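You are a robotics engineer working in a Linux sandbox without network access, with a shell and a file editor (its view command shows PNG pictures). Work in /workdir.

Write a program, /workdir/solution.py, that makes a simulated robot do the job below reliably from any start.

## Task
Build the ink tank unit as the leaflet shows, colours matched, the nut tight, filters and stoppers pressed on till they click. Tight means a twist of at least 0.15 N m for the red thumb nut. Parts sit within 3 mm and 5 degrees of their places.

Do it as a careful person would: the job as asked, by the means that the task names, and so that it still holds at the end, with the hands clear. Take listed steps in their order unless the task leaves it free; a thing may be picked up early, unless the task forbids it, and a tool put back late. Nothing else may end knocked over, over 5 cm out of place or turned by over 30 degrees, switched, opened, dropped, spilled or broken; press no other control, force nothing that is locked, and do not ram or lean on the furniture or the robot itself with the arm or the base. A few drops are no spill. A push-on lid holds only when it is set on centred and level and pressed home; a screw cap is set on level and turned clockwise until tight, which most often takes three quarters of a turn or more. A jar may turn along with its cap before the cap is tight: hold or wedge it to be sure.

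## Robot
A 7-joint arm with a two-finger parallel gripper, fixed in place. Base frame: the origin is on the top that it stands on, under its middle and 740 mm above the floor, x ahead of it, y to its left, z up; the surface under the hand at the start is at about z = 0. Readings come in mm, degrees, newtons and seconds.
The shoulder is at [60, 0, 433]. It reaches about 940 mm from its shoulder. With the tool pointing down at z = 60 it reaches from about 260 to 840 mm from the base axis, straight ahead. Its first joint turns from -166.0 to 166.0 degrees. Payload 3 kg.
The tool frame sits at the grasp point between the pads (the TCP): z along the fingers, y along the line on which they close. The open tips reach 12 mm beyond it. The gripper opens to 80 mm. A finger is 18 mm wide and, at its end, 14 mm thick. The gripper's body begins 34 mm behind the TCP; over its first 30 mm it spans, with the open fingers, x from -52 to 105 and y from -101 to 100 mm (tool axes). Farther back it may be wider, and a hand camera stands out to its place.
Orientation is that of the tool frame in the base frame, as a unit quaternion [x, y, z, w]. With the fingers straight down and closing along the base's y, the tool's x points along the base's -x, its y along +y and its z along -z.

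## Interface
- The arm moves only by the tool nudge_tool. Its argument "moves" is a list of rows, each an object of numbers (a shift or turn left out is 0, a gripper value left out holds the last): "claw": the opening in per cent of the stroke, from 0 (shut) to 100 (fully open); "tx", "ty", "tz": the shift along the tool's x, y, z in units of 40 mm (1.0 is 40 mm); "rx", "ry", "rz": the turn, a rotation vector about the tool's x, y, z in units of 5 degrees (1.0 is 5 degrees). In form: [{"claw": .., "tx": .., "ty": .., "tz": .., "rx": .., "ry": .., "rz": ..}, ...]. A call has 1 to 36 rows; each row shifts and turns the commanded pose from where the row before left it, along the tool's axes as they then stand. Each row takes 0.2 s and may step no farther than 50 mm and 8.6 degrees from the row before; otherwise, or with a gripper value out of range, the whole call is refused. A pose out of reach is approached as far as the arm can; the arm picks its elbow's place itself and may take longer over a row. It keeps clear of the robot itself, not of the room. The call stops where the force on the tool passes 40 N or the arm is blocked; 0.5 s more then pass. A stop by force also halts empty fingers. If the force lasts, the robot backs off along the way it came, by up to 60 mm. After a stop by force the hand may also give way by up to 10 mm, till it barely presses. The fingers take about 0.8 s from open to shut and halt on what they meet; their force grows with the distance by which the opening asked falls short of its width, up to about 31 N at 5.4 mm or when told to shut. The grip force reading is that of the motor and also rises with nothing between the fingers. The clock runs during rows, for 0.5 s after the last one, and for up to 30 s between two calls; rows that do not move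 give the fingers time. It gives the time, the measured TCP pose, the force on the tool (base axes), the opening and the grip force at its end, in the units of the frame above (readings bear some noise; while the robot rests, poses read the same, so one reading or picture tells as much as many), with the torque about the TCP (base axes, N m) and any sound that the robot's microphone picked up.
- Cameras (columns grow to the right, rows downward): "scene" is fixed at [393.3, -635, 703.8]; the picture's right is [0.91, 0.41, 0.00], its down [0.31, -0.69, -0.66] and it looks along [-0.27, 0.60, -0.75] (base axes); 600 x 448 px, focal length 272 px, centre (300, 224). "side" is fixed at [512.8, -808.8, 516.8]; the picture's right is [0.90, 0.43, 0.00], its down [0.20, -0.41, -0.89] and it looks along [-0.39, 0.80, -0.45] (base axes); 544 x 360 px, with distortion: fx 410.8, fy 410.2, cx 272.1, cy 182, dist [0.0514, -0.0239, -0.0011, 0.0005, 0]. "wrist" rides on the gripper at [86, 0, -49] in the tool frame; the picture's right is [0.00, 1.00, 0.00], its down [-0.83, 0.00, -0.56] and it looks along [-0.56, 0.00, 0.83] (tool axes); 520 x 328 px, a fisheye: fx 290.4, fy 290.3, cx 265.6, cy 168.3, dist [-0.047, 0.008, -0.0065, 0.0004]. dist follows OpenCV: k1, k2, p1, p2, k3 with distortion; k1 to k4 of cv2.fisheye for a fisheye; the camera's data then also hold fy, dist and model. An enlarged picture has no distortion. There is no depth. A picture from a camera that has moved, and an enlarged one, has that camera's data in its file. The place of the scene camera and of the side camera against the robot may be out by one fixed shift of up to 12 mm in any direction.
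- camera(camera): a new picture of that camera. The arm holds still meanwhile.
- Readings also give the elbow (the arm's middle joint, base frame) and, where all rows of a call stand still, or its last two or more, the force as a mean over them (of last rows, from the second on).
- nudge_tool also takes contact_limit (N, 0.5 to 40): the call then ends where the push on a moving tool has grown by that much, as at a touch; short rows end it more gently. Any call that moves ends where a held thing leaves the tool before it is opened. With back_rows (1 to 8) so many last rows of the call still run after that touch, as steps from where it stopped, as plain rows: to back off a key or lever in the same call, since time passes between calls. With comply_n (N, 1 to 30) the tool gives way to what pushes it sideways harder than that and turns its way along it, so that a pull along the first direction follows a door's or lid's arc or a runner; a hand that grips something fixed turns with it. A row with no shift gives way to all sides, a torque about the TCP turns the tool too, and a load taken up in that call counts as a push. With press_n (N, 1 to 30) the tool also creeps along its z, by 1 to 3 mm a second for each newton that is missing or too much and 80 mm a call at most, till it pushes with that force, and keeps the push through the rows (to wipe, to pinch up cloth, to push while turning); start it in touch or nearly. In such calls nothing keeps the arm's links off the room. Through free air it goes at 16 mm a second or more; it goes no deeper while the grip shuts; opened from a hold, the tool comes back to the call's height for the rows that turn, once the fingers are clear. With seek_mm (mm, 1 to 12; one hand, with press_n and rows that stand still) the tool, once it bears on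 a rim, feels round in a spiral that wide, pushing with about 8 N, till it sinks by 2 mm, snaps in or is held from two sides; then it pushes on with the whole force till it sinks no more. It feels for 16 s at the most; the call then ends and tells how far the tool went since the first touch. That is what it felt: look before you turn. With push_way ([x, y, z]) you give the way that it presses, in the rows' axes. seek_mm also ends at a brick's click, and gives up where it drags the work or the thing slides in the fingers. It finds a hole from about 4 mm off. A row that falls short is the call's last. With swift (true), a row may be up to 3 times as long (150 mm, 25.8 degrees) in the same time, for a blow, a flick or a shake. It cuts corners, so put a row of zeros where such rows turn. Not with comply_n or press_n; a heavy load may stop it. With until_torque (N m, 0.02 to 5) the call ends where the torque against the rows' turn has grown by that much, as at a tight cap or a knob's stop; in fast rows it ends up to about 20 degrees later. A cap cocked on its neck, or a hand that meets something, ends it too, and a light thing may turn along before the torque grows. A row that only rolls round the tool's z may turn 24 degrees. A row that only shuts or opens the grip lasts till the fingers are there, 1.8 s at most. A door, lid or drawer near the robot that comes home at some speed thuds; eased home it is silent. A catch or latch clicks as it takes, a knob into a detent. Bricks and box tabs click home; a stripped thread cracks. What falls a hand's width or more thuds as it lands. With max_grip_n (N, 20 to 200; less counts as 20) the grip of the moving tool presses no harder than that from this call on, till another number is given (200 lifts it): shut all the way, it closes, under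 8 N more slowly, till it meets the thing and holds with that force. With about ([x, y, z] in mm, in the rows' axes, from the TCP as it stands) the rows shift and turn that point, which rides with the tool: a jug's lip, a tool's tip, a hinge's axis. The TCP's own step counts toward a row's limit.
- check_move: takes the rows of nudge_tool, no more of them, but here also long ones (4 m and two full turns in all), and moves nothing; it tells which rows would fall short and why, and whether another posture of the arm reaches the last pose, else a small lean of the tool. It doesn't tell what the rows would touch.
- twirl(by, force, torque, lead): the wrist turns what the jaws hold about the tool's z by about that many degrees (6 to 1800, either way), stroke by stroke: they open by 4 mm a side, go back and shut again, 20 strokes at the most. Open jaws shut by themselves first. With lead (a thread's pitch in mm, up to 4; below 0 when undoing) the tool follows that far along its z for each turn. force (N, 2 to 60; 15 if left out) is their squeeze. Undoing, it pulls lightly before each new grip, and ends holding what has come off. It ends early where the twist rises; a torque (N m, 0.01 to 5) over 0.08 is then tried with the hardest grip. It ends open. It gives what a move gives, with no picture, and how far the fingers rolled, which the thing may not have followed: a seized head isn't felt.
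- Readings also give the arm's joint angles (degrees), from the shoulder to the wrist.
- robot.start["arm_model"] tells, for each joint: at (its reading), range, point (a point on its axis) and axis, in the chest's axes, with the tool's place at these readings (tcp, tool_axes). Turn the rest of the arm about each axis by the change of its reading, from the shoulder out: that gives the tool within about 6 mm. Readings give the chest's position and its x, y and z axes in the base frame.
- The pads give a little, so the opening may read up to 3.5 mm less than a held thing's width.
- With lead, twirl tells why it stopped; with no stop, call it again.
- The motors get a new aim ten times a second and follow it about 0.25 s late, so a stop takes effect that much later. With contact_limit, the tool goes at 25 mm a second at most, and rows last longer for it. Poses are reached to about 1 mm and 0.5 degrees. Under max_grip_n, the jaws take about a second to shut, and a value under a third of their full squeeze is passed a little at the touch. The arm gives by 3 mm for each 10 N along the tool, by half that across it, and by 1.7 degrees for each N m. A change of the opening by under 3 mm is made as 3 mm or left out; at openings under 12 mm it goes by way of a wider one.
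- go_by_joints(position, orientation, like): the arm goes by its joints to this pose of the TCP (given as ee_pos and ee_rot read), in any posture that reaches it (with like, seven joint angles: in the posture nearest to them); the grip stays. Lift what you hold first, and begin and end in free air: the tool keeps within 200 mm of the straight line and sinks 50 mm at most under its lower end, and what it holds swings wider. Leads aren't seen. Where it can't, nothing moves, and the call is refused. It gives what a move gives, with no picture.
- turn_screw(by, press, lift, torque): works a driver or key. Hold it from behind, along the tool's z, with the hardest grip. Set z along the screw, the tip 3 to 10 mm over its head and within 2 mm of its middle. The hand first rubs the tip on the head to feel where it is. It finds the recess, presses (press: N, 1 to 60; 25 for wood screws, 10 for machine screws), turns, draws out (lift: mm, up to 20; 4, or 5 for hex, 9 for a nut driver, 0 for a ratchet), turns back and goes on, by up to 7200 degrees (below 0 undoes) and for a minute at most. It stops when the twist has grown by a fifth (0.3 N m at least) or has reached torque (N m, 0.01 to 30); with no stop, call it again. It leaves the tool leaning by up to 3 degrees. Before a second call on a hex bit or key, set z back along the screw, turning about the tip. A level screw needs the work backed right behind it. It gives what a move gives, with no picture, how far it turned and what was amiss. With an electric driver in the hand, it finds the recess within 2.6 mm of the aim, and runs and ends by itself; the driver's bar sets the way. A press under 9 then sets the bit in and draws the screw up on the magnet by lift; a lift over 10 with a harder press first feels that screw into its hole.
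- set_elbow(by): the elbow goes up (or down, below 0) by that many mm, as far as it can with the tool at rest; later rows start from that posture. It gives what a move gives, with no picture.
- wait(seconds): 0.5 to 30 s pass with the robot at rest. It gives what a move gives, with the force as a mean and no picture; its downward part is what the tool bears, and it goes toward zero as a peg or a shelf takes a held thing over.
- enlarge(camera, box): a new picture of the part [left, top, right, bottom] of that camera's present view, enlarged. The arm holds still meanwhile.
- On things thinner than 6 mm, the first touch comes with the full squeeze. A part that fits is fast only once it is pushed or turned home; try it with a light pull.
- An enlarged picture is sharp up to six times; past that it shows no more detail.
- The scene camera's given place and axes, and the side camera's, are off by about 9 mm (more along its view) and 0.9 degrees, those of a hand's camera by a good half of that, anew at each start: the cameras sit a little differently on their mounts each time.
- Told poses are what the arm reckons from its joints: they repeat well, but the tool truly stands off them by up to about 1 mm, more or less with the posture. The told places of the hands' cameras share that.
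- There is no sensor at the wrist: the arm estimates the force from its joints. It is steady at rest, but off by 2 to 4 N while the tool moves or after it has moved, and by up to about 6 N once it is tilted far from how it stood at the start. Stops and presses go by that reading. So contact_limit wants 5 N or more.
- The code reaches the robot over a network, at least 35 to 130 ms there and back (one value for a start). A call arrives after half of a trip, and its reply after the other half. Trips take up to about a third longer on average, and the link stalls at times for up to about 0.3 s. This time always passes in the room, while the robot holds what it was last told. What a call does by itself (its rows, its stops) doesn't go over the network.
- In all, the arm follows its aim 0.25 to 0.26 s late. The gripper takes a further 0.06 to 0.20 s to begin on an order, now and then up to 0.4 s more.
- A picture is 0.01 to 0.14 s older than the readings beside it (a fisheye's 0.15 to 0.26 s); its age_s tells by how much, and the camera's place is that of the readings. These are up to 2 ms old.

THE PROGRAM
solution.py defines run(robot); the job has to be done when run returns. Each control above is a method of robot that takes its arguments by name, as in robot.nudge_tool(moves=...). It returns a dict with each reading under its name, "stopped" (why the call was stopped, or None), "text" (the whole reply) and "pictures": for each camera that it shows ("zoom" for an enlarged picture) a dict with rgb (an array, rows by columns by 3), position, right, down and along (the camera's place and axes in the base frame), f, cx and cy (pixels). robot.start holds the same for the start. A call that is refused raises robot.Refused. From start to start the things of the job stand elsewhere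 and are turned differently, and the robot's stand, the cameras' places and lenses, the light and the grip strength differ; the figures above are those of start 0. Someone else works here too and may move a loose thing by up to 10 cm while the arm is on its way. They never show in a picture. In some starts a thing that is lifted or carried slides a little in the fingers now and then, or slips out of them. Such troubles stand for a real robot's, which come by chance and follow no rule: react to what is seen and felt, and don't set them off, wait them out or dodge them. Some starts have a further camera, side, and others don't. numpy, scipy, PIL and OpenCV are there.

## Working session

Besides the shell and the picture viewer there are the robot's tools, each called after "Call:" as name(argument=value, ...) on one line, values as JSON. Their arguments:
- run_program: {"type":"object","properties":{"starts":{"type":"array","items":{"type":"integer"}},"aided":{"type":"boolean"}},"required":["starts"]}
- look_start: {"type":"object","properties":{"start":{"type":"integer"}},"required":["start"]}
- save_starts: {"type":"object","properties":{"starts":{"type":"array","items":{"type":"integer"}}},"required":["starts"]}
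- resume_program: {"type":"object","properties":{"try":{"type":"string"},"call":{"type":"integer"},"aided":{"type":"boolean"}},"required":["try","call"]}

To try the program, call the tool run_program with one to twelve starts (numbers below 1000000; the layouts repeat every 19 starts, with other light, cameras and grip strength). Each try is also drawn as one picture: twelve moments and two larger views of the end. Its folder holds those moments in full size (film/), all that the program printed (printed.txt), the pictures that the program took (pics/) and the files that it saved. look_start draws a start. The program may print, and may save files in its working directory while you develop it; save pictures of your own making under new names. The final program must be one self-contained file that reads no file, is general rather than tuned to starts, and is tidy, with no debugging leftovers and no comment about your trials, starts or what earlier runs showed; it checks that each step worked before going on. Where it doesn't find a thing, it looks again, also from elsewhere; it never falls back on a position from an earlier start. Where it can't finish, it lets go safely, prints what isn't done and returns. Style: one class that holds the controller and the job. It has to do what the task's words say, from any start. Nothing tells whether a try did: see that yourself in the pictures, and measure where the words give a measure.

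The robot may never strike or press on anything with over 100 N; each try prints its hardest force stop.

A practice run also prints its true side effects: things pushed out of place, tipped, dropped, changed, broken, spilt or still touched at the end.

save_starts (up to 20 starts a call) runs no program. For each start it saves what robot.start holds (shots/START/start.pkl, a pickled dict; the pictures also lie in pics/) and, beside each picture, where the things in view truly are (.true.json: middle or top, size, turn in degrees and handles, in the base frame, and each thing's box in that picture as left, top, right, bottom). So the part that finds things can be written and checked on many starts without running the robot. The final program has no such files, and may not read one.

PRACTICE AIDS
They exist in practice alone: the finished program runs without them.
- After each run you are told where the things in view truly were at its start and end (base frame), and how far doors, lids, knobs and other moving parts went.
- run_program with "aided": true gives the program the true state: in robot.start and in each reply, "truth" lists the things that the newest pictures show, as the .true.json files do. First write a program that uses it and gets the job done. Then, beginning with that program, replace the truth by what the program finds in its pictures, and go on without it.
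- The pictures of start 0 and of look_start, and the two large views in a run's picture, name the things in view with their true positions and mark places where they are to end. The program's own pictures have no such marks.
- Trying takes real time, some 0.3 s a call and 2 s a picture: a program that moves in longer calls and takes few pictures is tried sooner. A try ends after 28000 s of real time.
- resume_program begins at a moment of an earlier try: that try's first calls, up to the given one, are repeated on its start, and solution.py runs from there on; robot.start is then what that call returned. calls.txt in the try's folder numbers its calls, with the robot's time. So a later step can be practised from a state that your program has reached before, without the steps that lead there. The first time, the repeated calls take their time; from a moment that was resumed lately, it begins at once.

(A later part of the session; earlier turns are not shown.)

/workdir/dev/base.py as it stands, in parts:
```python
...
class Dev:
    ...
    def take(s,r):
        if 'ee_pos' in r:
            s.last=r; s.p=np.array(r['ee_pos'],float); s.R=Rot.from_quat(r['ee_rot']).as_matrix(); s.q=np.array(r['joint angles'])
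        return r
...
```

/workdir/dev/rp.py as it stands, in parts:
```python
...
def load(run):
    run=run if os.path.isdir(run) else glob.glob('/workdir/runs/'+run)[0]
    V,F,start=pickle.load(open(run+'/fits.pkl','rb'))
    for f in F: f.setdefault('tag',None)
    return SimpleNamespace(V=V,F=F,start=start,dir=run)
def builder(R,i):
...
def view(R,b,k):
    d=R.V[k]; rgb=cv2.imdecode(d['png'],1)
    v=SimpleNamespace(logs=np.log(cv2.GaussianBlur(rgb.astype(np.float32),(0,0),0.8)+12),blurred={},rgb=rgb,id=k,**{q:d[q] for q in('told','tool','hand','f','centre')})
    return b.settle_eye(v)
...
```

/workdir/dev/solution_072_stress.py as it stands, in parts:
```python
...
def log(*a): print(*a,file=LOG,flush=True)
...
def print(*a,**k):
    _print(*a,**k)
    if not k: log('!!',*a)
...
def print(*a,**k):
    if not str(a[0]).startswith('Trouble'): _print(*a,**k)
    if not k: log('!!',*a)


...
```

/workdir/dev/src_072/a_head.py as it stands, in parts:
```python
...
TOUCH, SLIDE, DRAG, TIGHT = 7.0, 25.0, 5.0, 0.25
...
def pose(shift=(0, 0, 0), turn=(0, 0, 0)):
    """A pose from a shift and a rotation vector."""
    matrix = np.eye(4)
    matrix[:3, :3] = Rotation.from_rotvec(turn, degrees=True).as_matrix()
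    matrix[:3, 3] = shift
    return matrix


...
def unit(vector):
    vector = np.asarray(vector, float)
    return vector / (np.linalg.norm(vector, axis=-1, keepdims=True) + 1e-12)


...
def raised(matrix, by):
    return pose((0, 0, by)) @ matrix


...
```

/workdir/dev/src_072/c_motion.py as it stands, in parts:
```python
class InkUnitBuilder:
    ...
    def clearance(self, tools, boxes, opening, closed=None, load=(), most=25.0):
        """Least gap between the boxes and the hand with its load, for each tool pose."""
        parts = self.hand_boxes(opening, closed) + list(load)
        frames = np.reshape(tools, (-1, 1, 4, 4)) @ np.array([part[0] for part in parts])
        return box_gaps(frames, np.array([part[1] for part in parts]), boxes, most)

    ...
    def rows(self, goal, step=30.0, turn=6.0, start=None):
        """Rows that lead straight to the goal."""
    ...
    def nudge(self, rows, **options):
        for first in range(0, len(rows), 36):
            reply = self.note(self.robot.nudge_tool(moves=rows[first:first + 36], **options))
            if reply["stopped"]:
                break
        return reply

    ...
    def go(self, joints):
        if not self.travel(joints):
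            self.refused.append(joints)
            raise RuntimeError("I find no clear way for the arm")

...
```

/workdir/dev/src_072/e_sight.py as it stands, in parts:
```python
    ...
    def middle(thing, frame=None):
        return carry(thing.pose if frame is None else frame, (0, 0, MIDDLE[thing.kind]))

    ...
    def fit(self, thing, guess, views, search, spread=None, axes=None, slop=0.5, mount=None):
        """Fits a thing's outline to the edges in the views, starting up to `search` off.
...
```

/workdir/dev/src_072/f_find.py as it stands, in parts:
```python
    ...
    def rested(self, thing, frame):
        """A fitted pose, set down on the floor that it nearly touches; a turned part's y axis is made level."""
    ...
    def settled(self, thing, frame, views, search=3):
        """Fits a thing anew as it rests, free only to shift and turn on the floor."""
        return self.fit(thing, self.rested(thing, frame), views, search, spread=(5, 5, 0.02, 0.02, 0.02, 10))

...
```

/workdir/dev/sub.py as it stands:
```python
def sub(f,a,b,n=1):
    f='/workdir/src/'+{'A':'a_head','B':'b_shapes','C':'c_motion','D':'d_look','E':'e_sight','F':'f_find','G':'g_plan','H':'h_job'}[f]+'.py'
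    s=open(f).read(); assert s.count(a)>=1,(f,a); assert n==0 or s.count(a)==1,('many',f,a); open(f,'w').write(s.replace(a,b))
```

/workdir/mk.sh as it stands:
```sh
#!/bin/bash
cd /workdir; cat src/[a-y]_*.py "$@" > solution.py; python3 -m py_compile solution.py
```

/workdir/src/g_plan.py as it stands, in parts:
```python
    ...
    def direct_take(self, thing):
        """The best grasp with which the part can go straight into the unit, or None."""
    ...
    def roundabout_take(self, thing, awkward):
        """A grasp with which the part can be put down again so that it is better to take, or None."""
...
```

```bash
cd /workdir && python3 - <<'E'
import sys; sys.path.insert(0,'dev')
from sub import sub
sub('H','''        """Goes down to the goal, the last `slow` mm gently. Gives the height that is left if a touch stops it.

        Setting off may itself read as a touch, so a stop right at the start of a long way gets a second go.
        """
        for _ in range(2):
            way = self.tool[:3, 3] - goal[:3, 3]
            above = pose(unit(way) * min(slow, np.linalg.norm(way))) @ goal
            reply = self.nudge(self.rows(above, 5.0) + self.rows(goal, 1.0, start=above), contact_limit=TOUCH)
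            *aside, left = (self.tool - goal)[:3, 3]
            if not reply["stopped"] or left < max(way[2] - 10, 15):
                break
''','''        """Goes down to the goal, the last `slow` mm gently. Gives the height that is left if a touch stops it."""
        way = self.tool[:3, 3] - goal[:3, 3]
        above = pose(unit(way) * min(slow, np.linalg.norm(way))) @ goal
        reply = self.nudge(self.rows(above, 5.0) + self.rows(goal, 1.0, start=above), contact_limit=TOUCH)
        *aside, left = (self.tool - goal)[:3, 3]
''')
sub('G','''            barred = costs == np.inf
''','''            grazes = [self.clearance(raised(tools, lift), own, opening, most=2.0) < 0 for lift in (10, 20, 30)]
            barred = (costs == np.inf) | np.any(grazes, axis=0)
''')
E
cat dev/s10.py | head -40; sed -n '/def clearance/,/def arm_clearance/p' src/c_motion.py; sed -n 68,92p src/g_plan.py; cat src/f_find.py
```

```text
import sys,time; sys.path.insert(0,'/workdir/dev')
from rp import *
def withtrays(R,i):
    b=builder(R,i)
    if b.trays[0].pose is None:
        j=[i for i,f in enumerate(R.F) if f['tag']=='survey'][0]; b0=builder(R,j); b0.find_trays([view(R,b0,k) for k in R.F[j]['views']])
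        for t,u in zip(b.trays,b0.trays): t.pose,t.doubt=u.pose,u.doubt
    b.known_ground=cv2.convexHull(np.vstack([b.known_ground[:,0],corners(b.floors()[1:])[:,:2]]).astype(np.float32))
    return b
def plan(b,t):
    t0=time.time(); k=b.direct_take(t); s='direct'
    if k is None:
        try: k=b.roundabout_take(t)
        except RuntimeError as e: print(t.name,e); return
        for n,rests in enumerate(b.resting_poses(t)):
            L=b.laying(t,k.grip,k.width,*rests)
            if L: break
        g=L.tool@k.grip; s='set %d cost %.1f goal %s axis %s tool z %.0f'%(n,L.cost,b.middle(t,g),g[:3,2].round(2).tolist(),np.degrees(np.arccos(-L.tool[2,2])))
    else: s+=' set cost %.1f'%b.setting(t,k.grip,k.width).cost
    print(t.name,b.middle(t),'cost %.1f pitch %.0f'%(k.cost,np.degrees(np.arccos(-k.tool[2,2]))),s,'%.1fs'%(time.time()-t0))
if __name__=='__main__':
  for run,ids in (('024_start0',(231,236,255,260,290)),('024_start2',(234,239,262)),('024_start3',(200,224,249,253,263)),('024_start5',(161,224,227,230))):
    R=load(run)
    for i in ids:
        b=withtrays(R,i); print(run,i,end=' '); plan(b,b.things[R.F[i]['name']])
    def clearance(self, tools, boxes, opening, closed=None, load=(), most=25.0):
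        """Least gap between the boxes and the hand with its load, for each tool pose."""
        parts = self.hand_boxes(opening, closed) + list(load)
        frames = np.reshape(tools, (-1, 1, 4, 4)) @ np.array([part[0] for part in parts])
        return box_gaps(frames, np.array([part[1] for part in parts]), boxes, most)

    def arm_clearance(self, joints, boxes):
                places = [start + step * (way * unit(np.cross(normal, (0, 0, 1))) + (0, 0, up))
                          for way in (0, -1, 1, -2, 2, -3, 3) for up in range(3 + (kind == "tank"))]
            for side, pitch, (skew, roll) in product((90, -90), PITCHES, skews):
                hand = hand_pose((0, 0, 0), heading(normal) + side + skew, pitch, roll)
                span = width + 0.2 * (abs(skew) + abs(roll) * (kind not in TURNED))
                lowest = carry(hand, corners(self.hand_boxes(span + SLACK)[-6:]))[:, 2].min()
                closing = normal if lying else hand[:3, 1] * np.sign(hand[:3, 1] @ normal)
                square = swung(np.eye(4), normal, closing, (0, 0, 0))
                for rank, place in enumerate(places):
                    tool = hand.copy()
                    tool[:3, 3], square[:3, 3] = place - PAD_Z * hand[:3, 2], place - square[:3, :3] @ place
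                    rise = max(0.0, floor + 1.0 - lowest - tool[2, 3])
                    tool[2, 3] += rise
                    grip = np.linalg.solve(tool, square @ frame)
                    if kind in ("nut", "bar") and grip[2, 2] > 0:
                        grip = grip @ pose((0, 0, 2 * MIDDLE[kind]), (180, 0, 0))
                    bites = np.min(PAD_HALF - np.abs(carry(grip, spots) - (0, 0, PAD_Z))[:, ::2], axis=1)
                    bite = np.sort(bites)[-1 - min(abs(skew) // 11, 3) * lying]
                    if bite > (1.5 if awkward > 1 else 2.5):
                        cost = (penalty + rank / len(places) + abs(pitch) / 25 + abs(skew) / 5 + abs(roll) / 3
                                + rise / 8 + 20 / bite ** 2)
                        found.append(SimpleNamespace(tool=tool, grip=grip, width=width, span=span,
                                                     opening=span + SLACK, cost=cost))
        return [self.snug(kind, grasp) for grasp in found] if awkward > 1 and lying else found


    # ------------------------------------------------------------------ finding things

    def go_high(self, azimuth):
        """Takes the hand high over the table, close to the robot. Tells whether it got there."""
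        goal = pose(turn=(0, 0, azimuth)) @ hand_pose((380, 0, 390), 0, 14)
        joints, costs = self.postures(goal[None], self.obstacles())
        return costs[0] < np.inf and self.travel(joints[0])

    def mount_by_fingers(self):
        """What a picture of the fingers tells of the camera's mount, or None if they can't be made out."""
        self.set_opening(SIGHT_GAP)
        view = self.look(carry(self.tool, (0, 0, PAD_Z)), 115)
        self.set_opening(80)
        view.hand = []

        def fit_from(mount, search):
            self.mount = np.array(mount, float)
            return self.fit(SimpleNamespace(kind="fingers", colour=None), view.tool, [self.settle_eye(view)], search,
                            spread=(0.2, 0.1, 0.3, 0.1, 0.1, 0.1), axes=view.tool, slop=0.1,
                            mount=(np.zeros(6), np.diag(np.repeat((8, 0.5), 3) ** -2.0)))

        fits = [fit_from((x, 0, z, 0, 0, 0), 18) for x, z in product(range(-18, 19, 3), range(-24, 25, 8))]
        best = best_of(fit_from(fit.mount[0], 3) for fit in sorted(fits, key=lambda fit: -fit.evidence)[:8])
        self.mount = best.mount[0] * (best.share > SEEN)
        return best.mount if best.share > SEEN else None

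    def get_bearings(self):
        """Finds the holder and the leaflet, and learns from close looks at the holder how the camera is mounted."""
        holder, first, views, mount = self.holder, heading(self.tool[:3, 3]), [], None
        for azimuth in [first] + sorted(range(-140, 141, 35), key=lambda angle: abs(angle) + 0.5 * abs(angle - first)):
            if not (self.go_high(azimuth) and (mount := mount or self.mount_by_fingers())):
                continue
            views.append(self.look(carry(self.tool @ self.camera, (0, 0, 500)), 2000))
            if holder.pose is None:
                self.take_best(holder, self.sightings(holder, views[-1:], np.zeros(3), 1000, tries=3))
            if holder.pose is not None and len(views) > 2:
                self.take_best(self.leaflet, self.sightings(self.leaflet, views, holder.pose[:3, 3], 350, tries=4))
            if self.leaflet.pose is not None:
                break
        else:
            raise RuntimeError("I don't find the holder and the leaflet")
        views = []
        for distance, slant in ((330, 20), (300, 34), (300, 34), (260, 44), (240, 24)):
            if self.face(self.middle(holder), distance, [(slant, 0)], views, [holder], holder.pose[:3, 1]):
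                views.append(self.look(self.middle(holder), 270))
                level = raised(holder.pose, TABLE - holder.pose[2, 3])
                fit = self.fit(holder, level, views, 8, slop=0.5, mount=mount)
                if fit.share > SEEN:
                    self.place(holder, fit.pose, 0.5)
                else:
                    self.mount = mount[0]
                    views = [self.settle_eye(view) for view in views[:-1]]

    def take_best(self, thing, fits):
        """Notes the best of the fits as the thing's rough place, if it is good enough."""
        if fits and fits[0].share > SEEN:
            self.place(thing, fits[0].pose, 4.0)

    def sweep(self, spots, towards=None):
        """Pictures from above of wide patches of the table."""
        return [self.look(spot, 430) for spot in spots if self.face(spot, 430, [(20, 0), (5, 0)], towards=towards)]

    def sweep_table(self, towards=None):
        patches = ((-400, -170), (-400, 90), (-130, 130), (-130, -170), (130, -170), (130, 130), (400, 90), (400, -170))
        return self.sweep(carry(self.holder.pose, [(x, y, 10) for x, y in patches]), towards)

    def survey(self):
        """Finds roughly where all the parts lie, and what ground they lie on."""
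        views, doubtful = self.sweep_table(), []
        self.find_trays(views)
        for thing in self.things.values():
            if thing.pose is None:
                tries = 45 if thing.colour == "black" else 12
                fits = self.sightings(thing, views, self.holder.pose[:3, 3], 750, tries=tries)
                if fits and fits[0].share > SEEN + 0.12 and fits[0].evidence > 3:
                    self.place(thing, fits[0].pose, 4.0)
                else:
                    doubtful.append((thing, fits))
        for thing, fits in doubtful:
            if not self.follow_up(thing, fits, []):
                self.search(thing, self.holder.pose[:3, 3])
        places = [self.middle(thing) for thing in self.things.values()]
        places += list(corners(self.floors()[1:]))
        places += list(carry(self.leaflet.pose, [(side * LEAFLET_WIDTH / 2, 0, 0) for side in (-1, 1)]))
        self.known_ground = cv2.convexHull(np.array(places, np.float32)[:, :2].copy())
        self.holder.home = self.holder.pose

    def rested(self, thing, frame):
        """A fitted pose, set down on the floor that it nearly touches; a turned part's y axis is made level."""
        middle, least = self.middle(thing, frame), {"bar": 0.025, "tank": 0.05}.get(thing.kind, 0.1)
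        if thing.kind in TURNED and abs(frame[2, 2]) < 0.98:
            slope = np.degrees(np.arccos(np.clip(frame[2, 2], -1, 1)))
            frame = (pose(middle, (0, 0, heading(frame[:3, 2]))) @ pose(turn=(0, slope, 0))
                     @ pose((0, 0, -MIDDLE[thing.kind])))
        frame = swung(frame, frame[:3, :3] @ np.where(np.abs(frame[2, :3]) > least, frame[2, :3], 0), (0, 0, 1), middle)
        lowest = corners(self.solids(thing.kind, frame))[:, 2].min()
        return raised(frame, self.floor_at(middle) - lowest) if lowest < self.floor_at(middle) + 3 else frame

    def settled(self, thing, frame, views, search=3):
        """Fits a thing anew as it rests, free only to shift and turn on the floor."""
        return self.fit(thing, self.rested(thing, frame), views, search, spread=(5, 5, 0.02, 0.02, 0.02, 10))

    def examine(self, thing):
        """Looks closely, from two sides, for a thing where it is thought to be. Tells whether it is there."""
        (distance, span), near, views = CLOSE_UP[thing.kind], self.middle(thing), []
        lowest = corners(self.solids(thing.kind, thing.pose))[:, 2].min()
        ground = np.append(near[:2], lowest if lowest > WOOD_TOP + 5 else 0)
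        enough = SEEN + 0.2 * (thing.kind == "bar") - 0.01 * len(self.riders(thing))
        for _ in range(3):
            if not self.face(near, distance, [(34, 0), (14, 20), (20, 0)], views, [thing, *self.riders(thing)]):
                break
            views.append(self.look(near, span))
            if len(views) > 1:
                fits = self.sightings(thing, views, ground, 60 if thing is self.holder else 25, FALLEN, slop=0.6)
                if fits and fits[0].share > enough and fits[0].views > 1:
                    self.place(thing, self.settled(thing, fits[0].pose, views).pose, 0.5)
                    self.watch_trays(views)
                    return True
                if not fits or fits[0].share < SEEN - 0.15:
                    break
        thing.doubt = 5.0
        return False

    def follow_up(self, thing, fits, empty):
        """Examines the best of the fits, but for the places that proved empty. Tells whether it found the thing."""
        count, before = len(empty), thing.pose
        for fit in fits:
            spot = self.middle(thing, fit.pose)
            fresh = all(np.linalg.norm(spot - other) > 20 for other in empty)
            if fresh and fit.share > SEEN - 0.12 and len(empty) < count + 3:
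                self.place(thing, fit.pose, 5.0)
                if self.examine(thing):
                    return True
                empty.append(spot)
        self.place(thing, before)
        return False

    def search(self, thing, near):
        """Finds a thing round about a place, else anywhere on the table or on the unit.

        A search in vain counts as a go. The parts near by are then checked, in case it lies where one of them lay.
        """
        ground, tries = np.append(near[:2], 0), 45 if thing.colour == "black" else 15
        tops = [np.append(self.holder.pose[:2, 3], top)
                for top in (BAY_RIM, BAY_FLOOR + TANK_HEIGHT + 3) if thing is not self.holder]
        for rounds in (((False, 0), (False, 120), (True, 240)), ((True, 0), (True, 120))):
            empty = []
            for wide, towards in rounds:
                towards = pose(turn=(0, 0, towards))[:3, 0]
                views = self.sweep_table(towards) if wide else self.sweep([ground], towards)
                fits = self.sightings(thing, views, ground, 1000, FALLEN, tries=tries)
                fits += [fit for top in tops for fit in self.sightings(thing, views, top, 120, FALLEN, tries=4)]
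                if self.follow_up(thing, sorted(fits, key=lambda fit: -fit.evidence), empty):
                    return
        thing.tries += 1
        for part in self.loose_parts(thing, near, 150):
            self.examine(part)
        raise RuntimeError(f"I don't find the {thing.name}")

    def locate(self, thing):
        """Finds a thing exactly: where it was last seen, or else wherever it has got to."""
        if not self.examine(thing):
            self.search(thing, self.middle(thing))

    def watch_trays(self, views):
        """Renews where the trays stand from close views, and finds them anew if one has gone from its place."""
        for tray in self.trays:
            fit = self.fit(tray, tray.pose, views, 5, (2, 2, 0.1, 0.02, 0.02, 0.3))
            if fit.share > SEEN + 0.1:
                self.place(tray, raised(fit.pose, -fit.pose[2, 3]))
            elif fit.evidence < -2.5:
                self.find_trays(self.sweep_table())
                return

    def watch_tanks(self, thing):
        """Follows up any loose tank near a thing that no longer stands where it stood."""
        tanks = [part for part in self.loose_parts(thing, self.middle(thing), 280) if part.kind == "tank"]
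        view = self.look(self.middle(thing), 2000) if tanks else None
        for tank in tanks:
            fit = self.fit(tank, tank.pose, [view], 5, slop=1.0)
            if fit.views and fit.evidence < -0.5:
                self.locate(tank)
```

```bash
cd /workdir && cat runs/06[478]_*/printed.txt runs/070_*/printed.txt | grep Trouble | sed -E 's/(cyan|magenta|yellow|black) //g' | sort | uniq -c | sort -rn; grep -c "no longer" runs/06[478]_*/printed.txt runs/070_*/printed.txt | grep -v ":0"; sed -n '/    def fit(/,/    def sightings/p' src/e_sight.py | head -90
```

```text
     23 Trouble with the thumb nut: the arm was held up.
     18 Trouble with the tank: I don't find the tank.
     12 Trouble with the tank: I find no way to take the tank.
     10 Trouble with the stopper: the held thing left the tool.
      8 Trouble with the tank: stopped in row 4: the held thing left the tool.
      7 Trouble with the tank: the tank is no longer where it was.
      5 Trouble with the tank: the unit is no longer where it was.
      5 Trouble with the tank: the held thing left the tool.
      4 Trouble with the stopper: the stopper can't be set in as it is held.
      3 Trouble with the filter: the held thing left the tool.
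      3 Trouble with the filter: the filter is no longer where it was.
      2 Trouble with the thumb nut: the thumb nut doesn't sit fast yet.
      2 Trouble with the thumb nut: the thumb nut can't be set in as it is held.
      2 Trouble with the clamp bar: stopped in row 4: the held thing left the tool.
      1 Trouble with the thumb nut: the held thing left the tool.
      1 Trouble with the tank: the tank slipped in the fingers.
      1 Trouble with the tank: the tank can't be set in as it is held.
      1 Trouble with the tank: stopped in row 5: the held thing left the tool.
      1 Trouble with the tank: something was in the way of the fingers at the tank.
      1 Trouble with the stopper: the stopper is no longer where it was.
      1 Trouble with the stopper: the fingers didn't get a good hold of the stopper.
      1 Trouble with the stopper: stopped in row 5: the held thing left the tool.
      1 Trouble with the stopper: stopped in row 3: the force on the tool passed its limit at 46 N (the readings are from after the stop).
      1 Trouble with the filter: stopped in row 2: the force on the tool passed its limit at 40 N (the readings are from after the stop).
      1 Trouble with the clamp bar: the held thing left the tool.
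runs/064_start144/printed.txt:1
runs/064_start145/printed.txt:3
runs/064_start146/printed.txt:1
runs/064_start147/printed.txt:1
runs/064_start151/printed.txt:4
runs/067_start156/printed.txt:1
runs/067_start160/printed.txt:1
runs/067_start165/printed.txt:1
runs/068_start173/printed.txt:1
runs/070_start185/printed.txt:1
runs/070_start190/printed.txt:1
    def fit(self, thing, guess, views, search, spread=None, axes=None, slop=0.5, mount=None):
        """Fits a thing's outline to the edges in the views, starting up to `search` off.

        `spread` tells how far it may shift and turn from the guess along `axes`, and `slop` how far each picture
        may be off. With `mount`, a mean and an information matrix, the camera's mount is fitted as well.
        Gives the pose, the share of the outline that was found, the evidence for it and the new `mount`.
        """
        middle, grain = self.middle(thing, guess), GRAIN[thing.kind]
        members = self.members(thing, guess, self.obstacles(thing, *self.riders(thing)))
        axes = pose(middle) if axes is None else axes
        tilt = 20 if thing.kind in TURNED else 0.1 if thing.kind in ("holder", "leaflet") else 1
        spread = (20, 20, 0.5 if thing is self.holder else 4, tilt, tilt, 20) if spread is None else spread
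        shown, scales, shifts = [], [], []
        for view in views:
            scale = view.f / np.linalg.norm(middle - view.eye[:3, 3])
            contour = self.seen_outline(view, members, guess, min(8 / scale, 1.2 * grain))
            if len(contour.tones) >= 12:
                steps = np.arange(-(2 * search // grain), 2 * search // grain + 1) * grain / 2
                grid = np.array(list(product(steps, steps)))
                agreement = contrasts(view, contour, grid * scale, max(1.2, grain / 2 * scale))
                shown.append(view)
                scales.append(scale)
                shifts.append(grid[np.argmax(agreement - 0.03 * np.linalg.norm(grid, axis=1) / max(search, 1))])
        state = np.concatenate([np.zeros(6), self.mount, np.ravel(shifts)])
        mean = np.zeros(len(state))
        prior = np.diag(np.concatenate([spread, np.ones(6), np.full(2 * len(shown), slop)]) ** -2.0)
        mean[6:12], prior[6:12, 6:12] = (self.mount, 1e12 * np.eye(6)) if mount is None else mount
        frame = guess
        for reach in grain * np.array((1.2, 1.0, 0.8, 0.6, 0.45, 0.3, 0.2, 0.2)):
            normal, pull, hits = prior.copy(), prior @ (mean - state), np.zeros(0)
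            for index, (view, scale) in enumerate(zip(shown, scales)):
                own = slice(12 + 2 * index, 14 + 2 * index)
                contour = self.seen_outline(view, members, frame, min(6 / scale, 1.2 * grain), state[own] * scale)
                if not len(contour.tones):
                    continue
                misses, strengths = edges(view, contour, max(2.0, reach * scale))
                rays = contour.places - view.eye[:3, 3]
                depths = (rays @ view.eye[:3, 2])[:, None]
                sideways = contour.normals @ view.eye[:3, :2].T
                askew = np.sum(sideways * rays, 1, keepdims=True) / depths
                slopes = view.f / depths * (sideways - askew * view.eye[:3, 2])
                rows = np.zeros((len(rays), len(state)))
                rows[:, 0:3] = slopes @ axes[:3, :3]
                rows[:, 3:6] = np.radians(np.cross(contour.places - carry(axes, state[:3]), slopes) @ axes[:3, :3])
                rows[:, 6:9] = -slopes @ view.tool[:3, :3]
                rows[:, 9:12] = -np.radians(np.cross(rays, slopes) @ view.tool[:3, :3])
                rows[:, own] = contour.normals * scale
                weights = strengths / (1 + (misses / max(0.6, reach * scale / 3)) ** 2) / (1 + (0.3 * scale) ** 2)
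                normal += rows.T @ (rows * weights[:, None])
                pull += rows.T @ (misses * weights)
                hits = np.append(hits, strengths * np.exp(-0.5 * (misses / max(0.8, 0.12 * grain * scale)) ** 2))
            state += np.linalg.solve(normal, pull)
            frame = axes @ pose(state[:3], state[3:6]) @ np.linalg.inv(axes) @ guess
            if mount is not None:
                self.mount = state[6:12].copy()
                shown = [self.settle_eye(view) for view in shown]
        if thing.kind in TURNED:
            frame = pose(self.middle(thing, frame) - middle) @ swung(guess, guess[:3, 2], frame[:3, 2], middle)
        share = hits.sum() / (len(hits) + 4) - 0.02 * np.sum((state[12:] / slop) ** 2) / max(2 * len(shown), 1)
        return SimpleNamespace(pose=frame, share=share, evidence=(share - 0.4) * np.sqrt(len(hits)), points=len(hits),
                               views=len(shown), mount=(state[6:12], np.linalg.inv(np.linalg.inv(normal)[6:12, 6:12])))

    @staticmethod
    def attitudes(kind, state, floor):
        """The poses in which a thing may rest on a floor, with its middle over the origin.

        Each rest is a turn, the middle's height and the span of headings that look different.
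        """
        lying, step, fallen = (0, 90, 0), YAW_STEP.get(kind, 20), state == FALLEN
        if kind == "nut":
            rests = [((0, 0, 0), 7.5, 1)] + [(lying, 12, 180), ((0, 35, 0), 12, 360)] * fallen
        elif kind in TURNED:
            rests = [(lying, 8, 360), ((0, 0, 0), MIDDLE[kind], 1),
                     ((0, 180, 0), TURNED[kind][-1][2] - MIDDLE[kind], 1)]
            rests += [((0, slope, 0), 10, 360) for slope in (55, 130)] * fallen
        elif kind == "tank":
            axes = np.array([(0, 1, 0), (0, -1, 0), (1, 0, 0), (-1, 0, 0)])
            rests = [((0, 0, 0), MIDDLE[kind], 360)]
            rests += [(90 * axis, TANK_HALF[abs(axis[0])], 360) for axis in axes] * fallen
            if state == LEANING:
                rests = [(slope * axis, 44, 360) for axis in axes for slope in (25, 45, 65, 115, 135, 155)]
        elif kind == "bar":
            rests = [((0, 0, 0), WOOD_TOP - 1, 180)] + [((0, 0, 0), BAR_HALF[2], 180), ((90, 0, 0), 9, 180)] * fallen
        else:
            rests = [((0, 0, 0), MIDDLE[kind] - floor, 360)]
        return [pose((0, 0, height + floor), (0, 0, yaw)) @ pose(turn=turn) @ pose((0, 0, -MIDDLE[kind]))
                for turn, height, span in rests for yaw in range(0, span, step)]

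    def guesses(self, thing, view, near, radius, state):
        """Poses on the floor round a place at which the thing's outline agrees with the view, each with how well."""
```

```bash
cd /workdir && grep -h "close_on" runs/06[47]_*/log.txt runs/072_*/log.txt | awk '{for(i=1;i<=NF;i++) if($i=="share") print $(i-1), int($(i+1)*10)/10}' | sort | uniq -c | awk '{printf "%s %s:%s  ", $2,$3,$1} END{print ""}'
```

```text
bar 0.7:1  bar 0.8:17  bar 0.9:22  filter 0:2  filter 0.1:1  filter 0.5:9  filter 0.6:33  filter 0.7:50  filter 0.8:44  filter 0.9:1  holder 0.8:8  holder 0.9:4  nut 0.7:6  nut 0.8:23  stopper 0:1  stopper 0.4:1  stopper 0.5:3  stopper 0.6:7  stopper 0.7:35  stopper 0.8:107  stopper 0.9:17  tank 0:1  tank 0.1:2  tank 0.2:2  tank 0.3:9  tank 0.4:19  tank 0.5:66  tank 0.6:77  tank 0.7:48  tank 0.8:14  tray 0:2  tray 0.8:2  
```

```bash
cd /workdir && grep -c "held up" runs/06[478]_*/printed.txt runs/070_*/printed.txt | grep -v ":0"; cat > /tmp/t1.py <<'E'
import sys; sys.path.insert(0,'/workdir/dev')
from rp import *
import re
rows=[]
for run in sorted(glob.glob('/workdir/runs/072_*')+glob.glob('/workdir/runs/073_*')+glob.glob('/workdir/runs/067_*')):
    if not os.path.exists(run+'/fits.pkl'): continue
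    R=load(run); L=open(run+'/log.txt').read()
    for m in re.finditer(r'fit(\d+) close_on (\w+ tank) share ([\d.-]+) .* err \[(.*)\]',L):
        i=int(m[1]); f=R.F[i]; b=builder(R,i); t=b.things[m[2]]; err=np.array(m[4].split(),float)
        truth=b.middle(t,f['pose'])-err
        v=[view(R,b,k) for k in f['views']]
        g=b.rested(t,t.pose)
        out=[]
        for z in (0.02,1.5):
            F=b.fit(t,g,v,3,spread=(5,5,z,0.02,0.02,10)); e=b.middle(t,F.pose)-truth; e=e@b.tool[:3,:3]*0+np.array([e[:2]@unit(b.tool[:2,0]),e[:2]@unit(b.tool[:2,1]),e[2]])
            out+=[F.share,*e]
        rows.append(out)
        if out[0]<0.45: print(run[-13:],i,m[2],np.round(out,2).tolist())
rows=np.array(rows); print(len(rows),np.sqrt((rows**2).mean(0)).round(2).tolist())
E
time python3 /tmp/t1.py
```

```text
runs/064_start144/printed.txt:23
072_start5010 188 black tank [0.06, 42.57, 47.68, 0.3, 0.06, 40.25, 47.13, -1.44]
072_start5011 221 black tank [0.44, 0.65, -4.95, 1.3, 0.42, 0.81, -4.75, 0.63]
072_start5012 180 black tank [0.23, 44.53, -86.89, 77.5, 0.25, 44.82, -87.07, 78.61]
072_start5013 121 magenta tank [0.37, 0.65, 1.07, -0.2, 0.8, 0.72, 1.13, -2.72]
072_start5013 157 black tank [0.15, -2.5, 1.32, -0.2, 0.89, -1.09, 1.25, -2.78]
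072_start5013 164 black tank [0.36, 0.9, 1.11, -0.2, 0.84, -0.91, 1.16, -3.05]
072_start5013 171 magenta tank [0.23, 0.23, -0.53, -0.2, 0.69, -0.74, -0.33, -3.0]
072_start5013 178 magenta tank [0.39, 0.99, -0.87, -0.2, 0.67, -0.07, -0.58, -2.89]
072_start5013 225 black tank [0.34, -6.57, 0.02, 5.0, 0.53, -7.5, -1.24, 11.01]
072_start5013 241 magenta tank [0.37, -2.21, 0.56, -0.2, 0.78, -0.54, 0.68, -2.66]
072_start5013 247 magenta tank [0.45, 0.97, 0.42, -0.2, 0.84, 0.35, 0.65, -2.79]
072_start5015 147 black tank [0.43, 0.92, 0.52, 2.2, 0.83, -0.19, 1.19, -1.09]
072_start5017 103 yellow tank [0.43, -0.26, -0.11, -0.2, 0.81, 0.34, -0.22, -2.13]
072_start5017 128 black tank [0.43, -2.24, 1.04, -0.2, 0.88, -1.22, 0.96, -1.77]
073_start5013 38 black tank [0.37, -2.28, 0.82, -0.2, 0.84, -1.3, 1.05, -2.38]
073_start5013 44 black tank [0.31, -2.89, -0.78, -0.2, 0.75, -1.29, -0.77, -2.4]
073_start5013 50 black tank [0.45, 0.69, 1.28, -0.2, 0.85, -1.22, 1.28, -3.08]
96 [0.62, 6.47, 10.15, 7.94, 0.8, 6.27, 10.14, 8.28]
real	0m17.495s
user	0m16.862s
sys	0m0.383s
```

```bash
cd /workdir && python3 - <<'E'
import glob,re,numpy as np
for run in sorted(glob.glob('runs/06[47]_*')+glob.glob('runs/072_*')):
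    L=open(run+'/log.txt').read()
    e=np.array([m.split() for m in re.findall(r'sight\d+ examine \w+ tank .* err \[(.*)\]',L)],float)
    h=re.findall(r'height (-?[\d.]+)',L)
    print(run[5:],np.median(e,0).round(1),np.round(np.array(h,float),1)[:8])
E
diff dev/src_067/f_find.py src/f_find.py
```

```text
064_start144 nan [-0.5 -0.4 -0.4 -0.2  0.2]
064_start145 nan [-1.  -0.7  0.7 -1.5 -0.1  0. ]
064_start146 nan [-0.5]
064_start147 nan [-0.7 -0.2  0.6 -0.9  2.1  0.2  1.5 -0. ]
064_start148 nan [-0.7 -0.  -0.9 -2.1  0.2  0.5]
064_start149 nan [-0.8 -0.3 -0.4 -0.6  0.9  0.3]
064_start150 nan [ 0.2  0.  -0.4 -2.4  0.5  0.5]
064_start151 nan [-1.4 -0.2 -0.6 -1.1  0.1  0.4]
064_start152 nan [-0.6 -0.2 -0.7 -0.7 -0.6  0.4]
064_start153 nan [-0.8 -0.6 -0.6 -0.6  0.1 -0. ]
064_start154 nan [-0.7 -0.2 -0.7 -0.  -1.7  0.7  1.6]
064_start155 nan [-0.6  0.2 -0.4 -0.9  0.3  0.5]
067_start156 nan [-0.8 -0.3 -0.9 -0.3  1.2  0.6  1.3]
067_start157 nan [-1.1 -0.4 -1.1 -0.1  1.7  0.3]
067_start158 nan [-0.4 -0.2 -0.2]
067_start159 nan [-0.8 -0.2 -0.5 -0.2 -0.4  0.2  1.3]
067_start160 nan [-0.6  0.  -0.   0.3 -0.4  0.7]
067_start161 nan [-0.6 -0.3 -0.1 -0.8  1.5  0.3]
067_start162 nan [-0.5 -0.6 -0.2  0.  -0.1  0.1]
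067_start163 nan [-0.7 -0.  -0.5 -0.4  1.   0.7]
067_start164 nan [-0.9 -0.4  0.  -0.5  0.2 -0. ]
067_start165 nan [-0.3 -0.1 -0.8 -0.4 -0.4  0.3]
067_start166 nan [-0.6 -0.5 -1.1 -1.2  2.3  0.2]
067_start167 nan [-0.7  0.  -0.6 -2.  -0.7 -0. ]
072_start5010 [ 0.2 -0.2 11.1] [ 0.1 -0.7 -0.  -1.8  0.5]
072_start5011 [ 0.  -0.3 -1.3] [-0.6  0.2 -0.4 -0.6  2. ]
072_start5012 [-0.7 -0.4 -0.6] [-0.5 -0.5 -0.6 -0.1 -0.5]
072_start5013 [ 0.  -1.5 -1.7] [-0.7 -0.6 -0.2  0.9]
072_start5014 [-0.2 -0.  -0.8] [-0.4 -1.6 -0.1 -0.1 -0.2]
072_start5015 [ 0.5  0.2 -1.6] [-0.6 -0.3  0.6 -1.2  0.6]
072_start5016 [ 0.   0.4 -0.7] [-0.5 -0.3 -1.1  0.2 -0.4]
072_start5017 [-1.2 -0.8 -1.6] [-0.6 -0.6 -0.8 -0.5]
140c140,143
<         """Finds a thing round about a place, else anywhere on the table or on the unit."""
---
>         """Finds a thing round about a place, else anywhere on the table or on the unit.
> 
>         A search in vain counts as a go. The parts near by are then checked, in case it lies where one of them lay.
>         """
152a156,158
>         thing.tries += 1
>         for part in self.loose_parts(thing, near, 150):
>             self.examine(part)
170,176c176,181
<     def watch_tanks(self, near):
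<         """Follows up any loose tank near a place that no longer stands where it stood."""
<         loose = [thing for thing in self.things.values() if thing.kind == "tank" and not thing.seated
<                  and thing.pose is not None and 1 < np.linalg.norm(self.middle(thing) - near) < 280]
<         view = self.look(near, 2000) if loose else None
<         for thing in loose:
<             fit = self.fit(thing, thing.pose, [view], 5, slop=1.0)
---
>     def watch_tanks(self, thing):
>         """Follows up any loose tank near a thing that no longer stands where it stood."""
>         tanks = [part for part in self.loose_parts(thing, self.middle(thing), 280) if part.kind == "tank"]
>         view = self.look(self.middle(thing), 2000) if tanks else None
>         for tank in tanks:
>             fit = self.fit(tank, tank.pose, [view], 5, slop=1.0)
178c183
<                 self.locate(thing)
---
>                 self.locate(tank)
numpy/_core/fromnumeric.py:3860: RuntimeWarning: Mean of empty slice.
  return _methods._mean(a, axis=axis, dtype=dtype,
numpy/_core/_methods.py:144: RuntimeWarning: invalid value encountered in scalar divide
  ret = ret.dtype.type(ret / rcount)
```

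```bash
cd /workdir && grep -n "settled(" src/*.py dev/log.py; python3 - <<'E'
import sys; sys.path.insert(0,'dev')
from sub import sub
sub('F','''    def settled(self, thing, frame, views, search=3):
        """Fits a thing anew as it rests, free only to shift and turn on the floor."""
        return self.fit(thing, self.rested(thing, frame), views, search, spread=(5, 5, 0.02, 0.02, 0.02, 10))
''','''    def settled(self, thing, frame, views):
        """Fits a thing anew as it rests, free only to shift and turn on the floor.

        A tank is large enough to show any error in the camera's height, so the fit allows for that.
        """
        frame = self.rested(thing, frame)
        fit = self.fit(thing, frame, views, 3, spread=(5, 5, 1.5 if thing.kind == "tank" else 0.02, 0.02, 0.02, 10))
        fit.pose = raised(fit.pose, frame[2, 3] - fit.pose[2, 3])
        return fit
''')
E
cat > /tmp/t2.py <<'E'
import sys,time; sys.path.insert(0,'/workdir/dev')
from rp import *
import re
n=d=0
for run in sorted(glob.glob('/workdir/runs/072_*')+glob.glob('/workdir/runs/067_*')[:8]):
    R=load(run); L=open(run+'/log.txt').read()
    for m in re.finditer(r'take(\d+) cost ([\d.]+)',L):
        i=int(m[1]); f=R.F[i]; b=builder(R,i); t=b.things[f['name']]
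        k=b.direct_take(t) or next(filter(None,(b.roundabout_take(t,a) for a in range(3))),None)
        n+=1
        if not k or abs(k.cost-float(m[2]))>0.15:
            print(run[-13:],i,t.name,m[2],k and (round(k.cost,1),(k.start-k.tool)[:3,3]),flush=True)
print(n)
E
time python3 /tmp/t2.py
```

```text
src/f_find.py:100:    def settled(self, thing, frame, views, search=3):
src/f_find.py:117:                    self.place(thing, self.settled(thing, fits[0].pose, views).pose, 0.5)
src/h_job.py:45:            fit = self.settled(thing, before, [self.look(self.middle(thing), CLOSE_UP[thing.kind][1])])
072_start5011 201 black tank 8.3 (np.float64(11.3), array([ 0.,  0., 40.]))
072_start5011 210 black tank 15.3 (np.float64(17.4), array([26.8, -1.7, 29.6]))
072_start5013 224 black tank 13.8 (np.float64(16.8), array([  4.4, -18.3,  35.3]))
072_start5013 234 black tank 11.7 (np.float64(16.7), array([ 8. , 19.9, 33.8]))
072_start5013 279 black tank 13.8 (np.float64(16.8), array([ 7.9, 19.9, 33.8]))
072_start5013 288 black tank 17.2 (np.float64(21.8), array([ 7.4, 20.1, 33.8]))
264
real	4m37.472s
user	4m32.834s
sys	0m0.924s
```

```bash
cd /workdir && python3 dev/mkx.py 072_start5017 160 && grep -n -E "^(31[0-5]) " runs/072_start5017/calls.txt
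```

```text
310:310 537.0 s go_by_joints
311:311 541.5 s nudge_tool
312:312 542.5 s nudge_tool
313:313 544.1 s nudge_tool
314:314 546.0 s go_by_joints
315:315 547.1 s wait
```

Call:
resume_program(try="072_start5017", call=313, aided=true)

```text
start 5017: the program ran to its end; ended at 819 s after 125 calls; force stops 0; side effects: none; picture: runs/074_start5017/film.png
truly, at the start (base frame, mm): ink tank holder middle [500.0, 216.0, 53.0], turned 0.0 degrees; cyan ink tank middle [310.0, 219.0, 48.0], turned 0.0 degrees; magenta ink tank middle [287.0, 294.0, 48.0], turned -70.0 degrees; yellow ink tank middle [248.0, 191.0, 48.0], turned -162.0 degrees; black ink tank middle [478.0, 319.0, 42.0], turned 170.0 degrees; clamp bar middle [190.0, 236.0, 19.0], turned 90.0 degrees; cyan stopper middle [785.0, 27.0, 8.0], turned -115.0 degrees; cyan air filter middle [814.0, 286.0, 15.0], turned 82.0 degrees; magenta stopper middle [716.0, -9.0, 8.0], turned 46.0 degrees; magenta air filter middle [799.0, 361.0, 15.0], turned 14.0 degrees; yellow stopper middle [723.0, 197.0, 14.0], turned -159.0 degrees; yellow air filter middle [691.0, 311.0, 15.0], turned -110.0 degrees; black stopper middle [702.0, 38.0, 8.0], turned -112.0 degrees; black air filter middle [833.0, 322.0, 15.0], turned 61.0 degrees; red thumb nut middle [792.0, 222.0, 14.0], turned -178.0 degrees
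truly, at the end (base frame, mm): ink tank holder middle [500.0, 216.0, 53.0], turned 0.0 degrees; cyan ink tank middle [421.0, 216.0, 52.0], turned 0.0 degrees; magenta ink tank middle [468.0, 215.0, 52.0], turned 0.0 degrees; yellow ink tank middle [532.0, 216.0, 52.0], turned 0.0 degrees; black ink tank middle [578.0, 216.0, 52.0], turned 0.0 degrees; clamp bar middle [165.0, 326.0, 13.0], turned 30.0 degrees; cyan stopper middle [785.0, 27.0, 8.0], turned -115.0 degrees; cyan air filter middle [814.0, 286.0, 15.0], turned 82.0 degrees; magenta stopper middle [716.0, -9.0, 8.0], turned 46.0 degrees; magenta air filter middle [799.0, 361.0, 15.0], turned 14.0 degrees; yellow stopper middle [723.0, 197.0, 14.0], turned -159.0 degrees; yellow air filter middle [691.0, 311.0, 15.0], turned -110.0 degrees; black stopper middle [702.0, 38.0, 8.0], turned -112.0 degrees; black air filter middle [833.0, 322.0, 15.0], turned 61.0 degrees; red thumb nut middle [792.0, 222.0, 14.0], turned -178.0 degrees; ink tank tray middle [212.0, 253.0, 7.0], turned 0.0 degrees
Not done: clamp bar.
```

```bash
cd /workdir; grep -v -E "check_grip|sight_unit|height_on|fittings tray share|take.* None|sight" runs/074_start5017/log.txt | cut -c1-170 | head -90
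```

```text
== clamp bar call 1 t 545 cpu 1
  fit1 examine clamp bar share 0.91 ev 7.6 moved [ 0.2  0.4 -0. ] [-0.  0. -0.] err [-0.3 -1.2 -0.2]
  fit3 examine tank tray share 0.84 ev 10.9 moved [-0.1 -0.3 -0.1] [-0.   0.  -0.1] 
!! DRAG (np.float64(7.229105465682574), array([  9.9, -17.4,   0. ]), [0.23, -0.41, -0.88])
   #8 nudge_tool {} [237.5 385.9 193.9] F [1.1 0.6 0.5] gap 0.0   
   #11 nudge_tool {'contact_limit': 7.0} [164.5 323.8  34. ] F [0.7 0.5 0.7] gap 0.0  stopped in row 13: the force on the tool changed by as much as was asked 
  lower left 4.2
   #12 nudge_tool {'press_n': 5.0} [174.2 306.9  25.4] F [-1.6 -0.4  3.2] gap 0.0   
== clamp bar call 13 t 576 cpu 8
  fit9 examine clamp bar share 0.90 ev 7.6 moved [-0.1 -0.1 -0. ] [-0.  0. -0.] err [-0.8 -1.8 -0.2]
  fit11 examine tank tray share 0.85 ev 10.6 moved [-0.2 -0.2 -0.1] [-0. -0. -0.] 
!! DRAG (np.float64(7.7182948246420615), array([  9.9, -17.4,   0. ]), [0.34, -0.6, -0.72])
   #20 nudge_tool {} [186.4 381.5 194.2] F [0.  1.  0.5] gap 0.0   
   #23 nudge_tool {'contact_limit': 7.0} [163.5 326.4  34.2] F [ 0.8 -0.6  1.8] gap 0.0  stopped in row 13: the force on the tool changed by as much as was asked 
  lower left 4.4
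   #24 nudge_tool {'press_n': 5.0} [173.5 308.2  25.4] F [ 1.5  0.2 -0.7] gap 0.0   
== clamp bar call 25 t 605 cpu 14
  fit17 examine clamp bar share 0.96 ev 8.2 moved [ 0.1  0.1 -0. ] [-0.   0.  -0.1] err [ 0.1 -1.5 -0.2]
  fit19 examine tank tray share 0.76 ev 8.7 moved [ 0.2  0.3 -0.3] [-0.  0.  0.] 
!! DRAG (np.float64(8.090215540625275), array([  9.9, -17.4,   0. ]), [0.22, -0.38, -0.9])
   #32 nudge_tool {} [242.7 333.5 193.5] F [ 1.6  1.6 -0.4] gap 0.0   
   #35 nudge_tool {'contact_limit': 7.0} [165.2 322.8  34.1] F [-0.6 -0.5  1.7] gap 0.0  stopped in row 13: the force on the tool changed by as much as was asked 
  lower left 4.4
   #36 nudge_tool {'press_n': 5.0} [174.2 306.6  24.3] F [-1.2  1.2  5.3] gap 0.0   
== clamp bar call 37 t 631 cpu 21
  fit25 examine clamp bar share 0.90 ev 7.5 moved [ 0.2  0.  -0. ] [-0.  0. -0.] err [-0.5 -1.1 -0.2]
  fit27 examine tank tray share 0.89 ev 11.2 moved [ 1.3 -1.9 -0.1] [-0. -0. -0.] 
!! DRAG (np.float64(12.27075912916149), array([  9.9, -17.4,   0. ]), [0.23, -0.41, -0.88])
   #44 nudge_tool {} [177.3 282.  206.3] F [ 1.1  1.5 -0.2] gap 0.0   
   #47 nudge_tool {'contact_limit': 7.0} [166.2 321.7  34.1] F [0.5 0.7 1.2] gap 0.0  stopped in row 13: the force on the tool changed by as much as was asked 
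  lower left 4.3
   #48 nudge_tool {'press_n': 5.0} [176.1 304.6  28.1] F [ 1.   0.  -0.5] gap 0.0   
== clamp bar call 49 t 657 cpu 27
  fit33 examine clamp bar share 0.89 ev 7.4 moved [ 0.1 -0.1 -0. ] [-0.  0. -0.] err [-0.7 -0.9 -0.2]
  fit35 examine tank tray share 0.87 ev 10.5 moved [-0.1  0.2 -0.1] [-0. -0.  0.] 
!! DRAG (np.float64(12.698203517761208), array([  9.9, -17.4,   0. ]), [0.34, -0.6, -0.72])
   #56 nudge_tool {} [211.7 371.6 193.6] F [1.  0.  0.5] gap 0.0   
   #59 nudge_tool {'contact_limit': 7.0} [164.6 325.7  34.1] F [-0.1 -1.   1.3] gap 0.0  stopped in row 13: the force on the tool changed by as much as was asked 
  lower left 4.3
   #60 nudge_tool {'press_n': 5.0} [174.  308.1  23.6] F [ 0.2  0.8 -0.7] gap 0.0   
== clamp bar call 61 t 685 cpu 34
  fit41 examine clamp bar share 0.96 ev 8.0 moved [ 0.3 -0.  -0. ] [-0.   0.  -0.1] err [-0.8 -1.7 -0.2]
  fit43 examine tank tray share 0.79 ev 9.2 moved [ 0.6 -0.3 -0.3] [-0.  0.  0.] 
  take45 cost 4.6 w 10 tool z [0.0, 0.0, -1.0] at [164.7 324.4  19.1] part in hand [0.  1.  6.3] 1.0s
!! DRAG (np.float64(13.04368587460846), array([  9.9, -17.4,   0. ]), [0.22, -0.38, -0.9])
   #68 nudge_tool {} [244.1 332.8 193.7] F [ 1.3 -0.3  1. ] gap 0.0   
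   #71 nudge_tool {'contact_limit': 7.0} [166.3 321.1  34. ] F [1.2 1.2 1.2] gap 0.0  stopped in row 13: the force on the tool changed by as much as was asked 
  lower left 4.3
   #72 nudge_tool {'press_n': 5.0} [175.7 304.4  25.5] F [1.4 1.2 1.1] gap 0.0   
== clamp bar call 73 t 708 cpu 37
  fit47 examine clamp bar share 0.90 ev 7.5 moved [ 0.2  0.  -0. ] [-0.  0. -0.] err [ 0.  -1.3 -0.2]
  fit49 examine tank tray share 0.90 ev 11.3 moved [-0.8 -0.5 -0.1] [-0. -0.  0.] 
!! DRAG (np.float64(17.242933321304335), array([  9.9, -17.4,   0. ]), [0.23, -0.41, -0.88])
   #80 nudge_tool {} [178.9 280.8 206.2] F [ 1.3 -1.   1.2] gap 0.0   
   #83 nudge_tool {'contact_limit': 7.0} [166.5 321.7  34.3] F [ 1.3  0.2 -0.4] gap 0.0  stopped in row 13: the force on the tool changed by as much as was asked 
  lower left 4.5
   #84 nudge_tool {'press_n': 5.0} [176.7 303.7  27.6] F [2.  0.7 1.4] gap 0.0   
== clamp bar call 85 t 735 cpu 44
  fit55 examine clamp bar share 0.91 ev 7.7 moved [-0.  -0.1 -0. ] [-0.  0.  0.] err [ 0.2 -1.3 -0.2]
  fit57 examine tank tray share 0.85 ev 10.4 moved [ 0.3  0.2 -0.1] [-0. -0. -0.] 
!! DRAG (np.float64(17.67056432608389), array([  9.9, -17.4,   0. ]), [0.34, -0.6, -0.72])
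   #92 nudge_tool {} [187.8 379.1 194. ] F [ 0.3 -0.9 -1.9] gap 0.0   
   #95 nudge_tool {'contact_limit': 7.0} [163.7 324.6  33.9] F [1.2 0.5 1.1] gap 0.0  stopped in row 14: the force on the tool changed by as much as was asked 
  lower left 4.1
   #96 nudge_tool {'press_n': 5.0} [173.7 307.   26.1] F [0.4 1.1 1. ] gap 0.0   
== clamp bar call 97 t 764 cpu 51
  fit63 examine clamp bar share 0.96 ev 8.1 moved [ 0.3 -0.1 -0. ] [-0.   0.  -0.1] err [-0.1 -1.  -0.2]
  fit65 examine tank tray share 0.80 ev 9.5 moved [ 0.2  0.2 -0.3] [0. 0. 0.] 
  take67 cost 4.6 w 10 tool z [0.0, 0.0, -1.0] at [164.4 324.2  19.1] part in hand [0.  1.  6.3] 1.0s
!! DRAG (np.float64(18.04195794202061), array([  9.9, -17.4,   0. ]), [0.22, -0.38, -0.9])
   #104 nudge_tool {} [244.  332.3 193.6] F [-0.1 -0.2 -1.2] gap 0.0   
   #107 nudge_tool {'contact_limit': 7.0} [166.4 320.9  34. ] F [1.6 1.2 0.5] gap 0.0  stopped in row 13: the force on the tool changed by as much as was asked 
  lower left 4.3
   #108 nudge_tool {'press_n': 5.0} [176.1 303.8  28.6] F [0.8 0.5 1.1] gap 0.0   
== clamp bar call 109 t 788 cpu 54
  fit69 examine clamp bar share 0.90 ev 7.5 moved [ 0.2  0.  -0. ] [-0.  0. -0.] err [ 0.3 -1.2 -0.2]
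  fit71 examine tank tray share 0.89 ev 11.2 moved [-0.1 -0.3 -0.1] [-0. -0. -0.] 
!! DRAG (np.float64(22.230979369039677), array([  9.9, -17.4,   0. ]), [0.23, -0.41, -0.88])
   #116 nudge_tool {} [178.7 280.7 206.3] F [ 1.3 -1.2 -0.4] gap 0.0   
   #119 nudge_tool {'contact_limit': 7.0} [165.9 321.5  34. ] F [ 2.5  0.6 -0.2] gap 0.0  stopped in row 14: the force on the tool changed by as much as was asked 
  lower left 4.2
   #120 nudge_tool {'press_n': 5.0} [175.7 304.2  25.3] F [-0.9  2.6 -0.3] gap 0.0   
  RECOVER
!! Not done: clamp bar.
```

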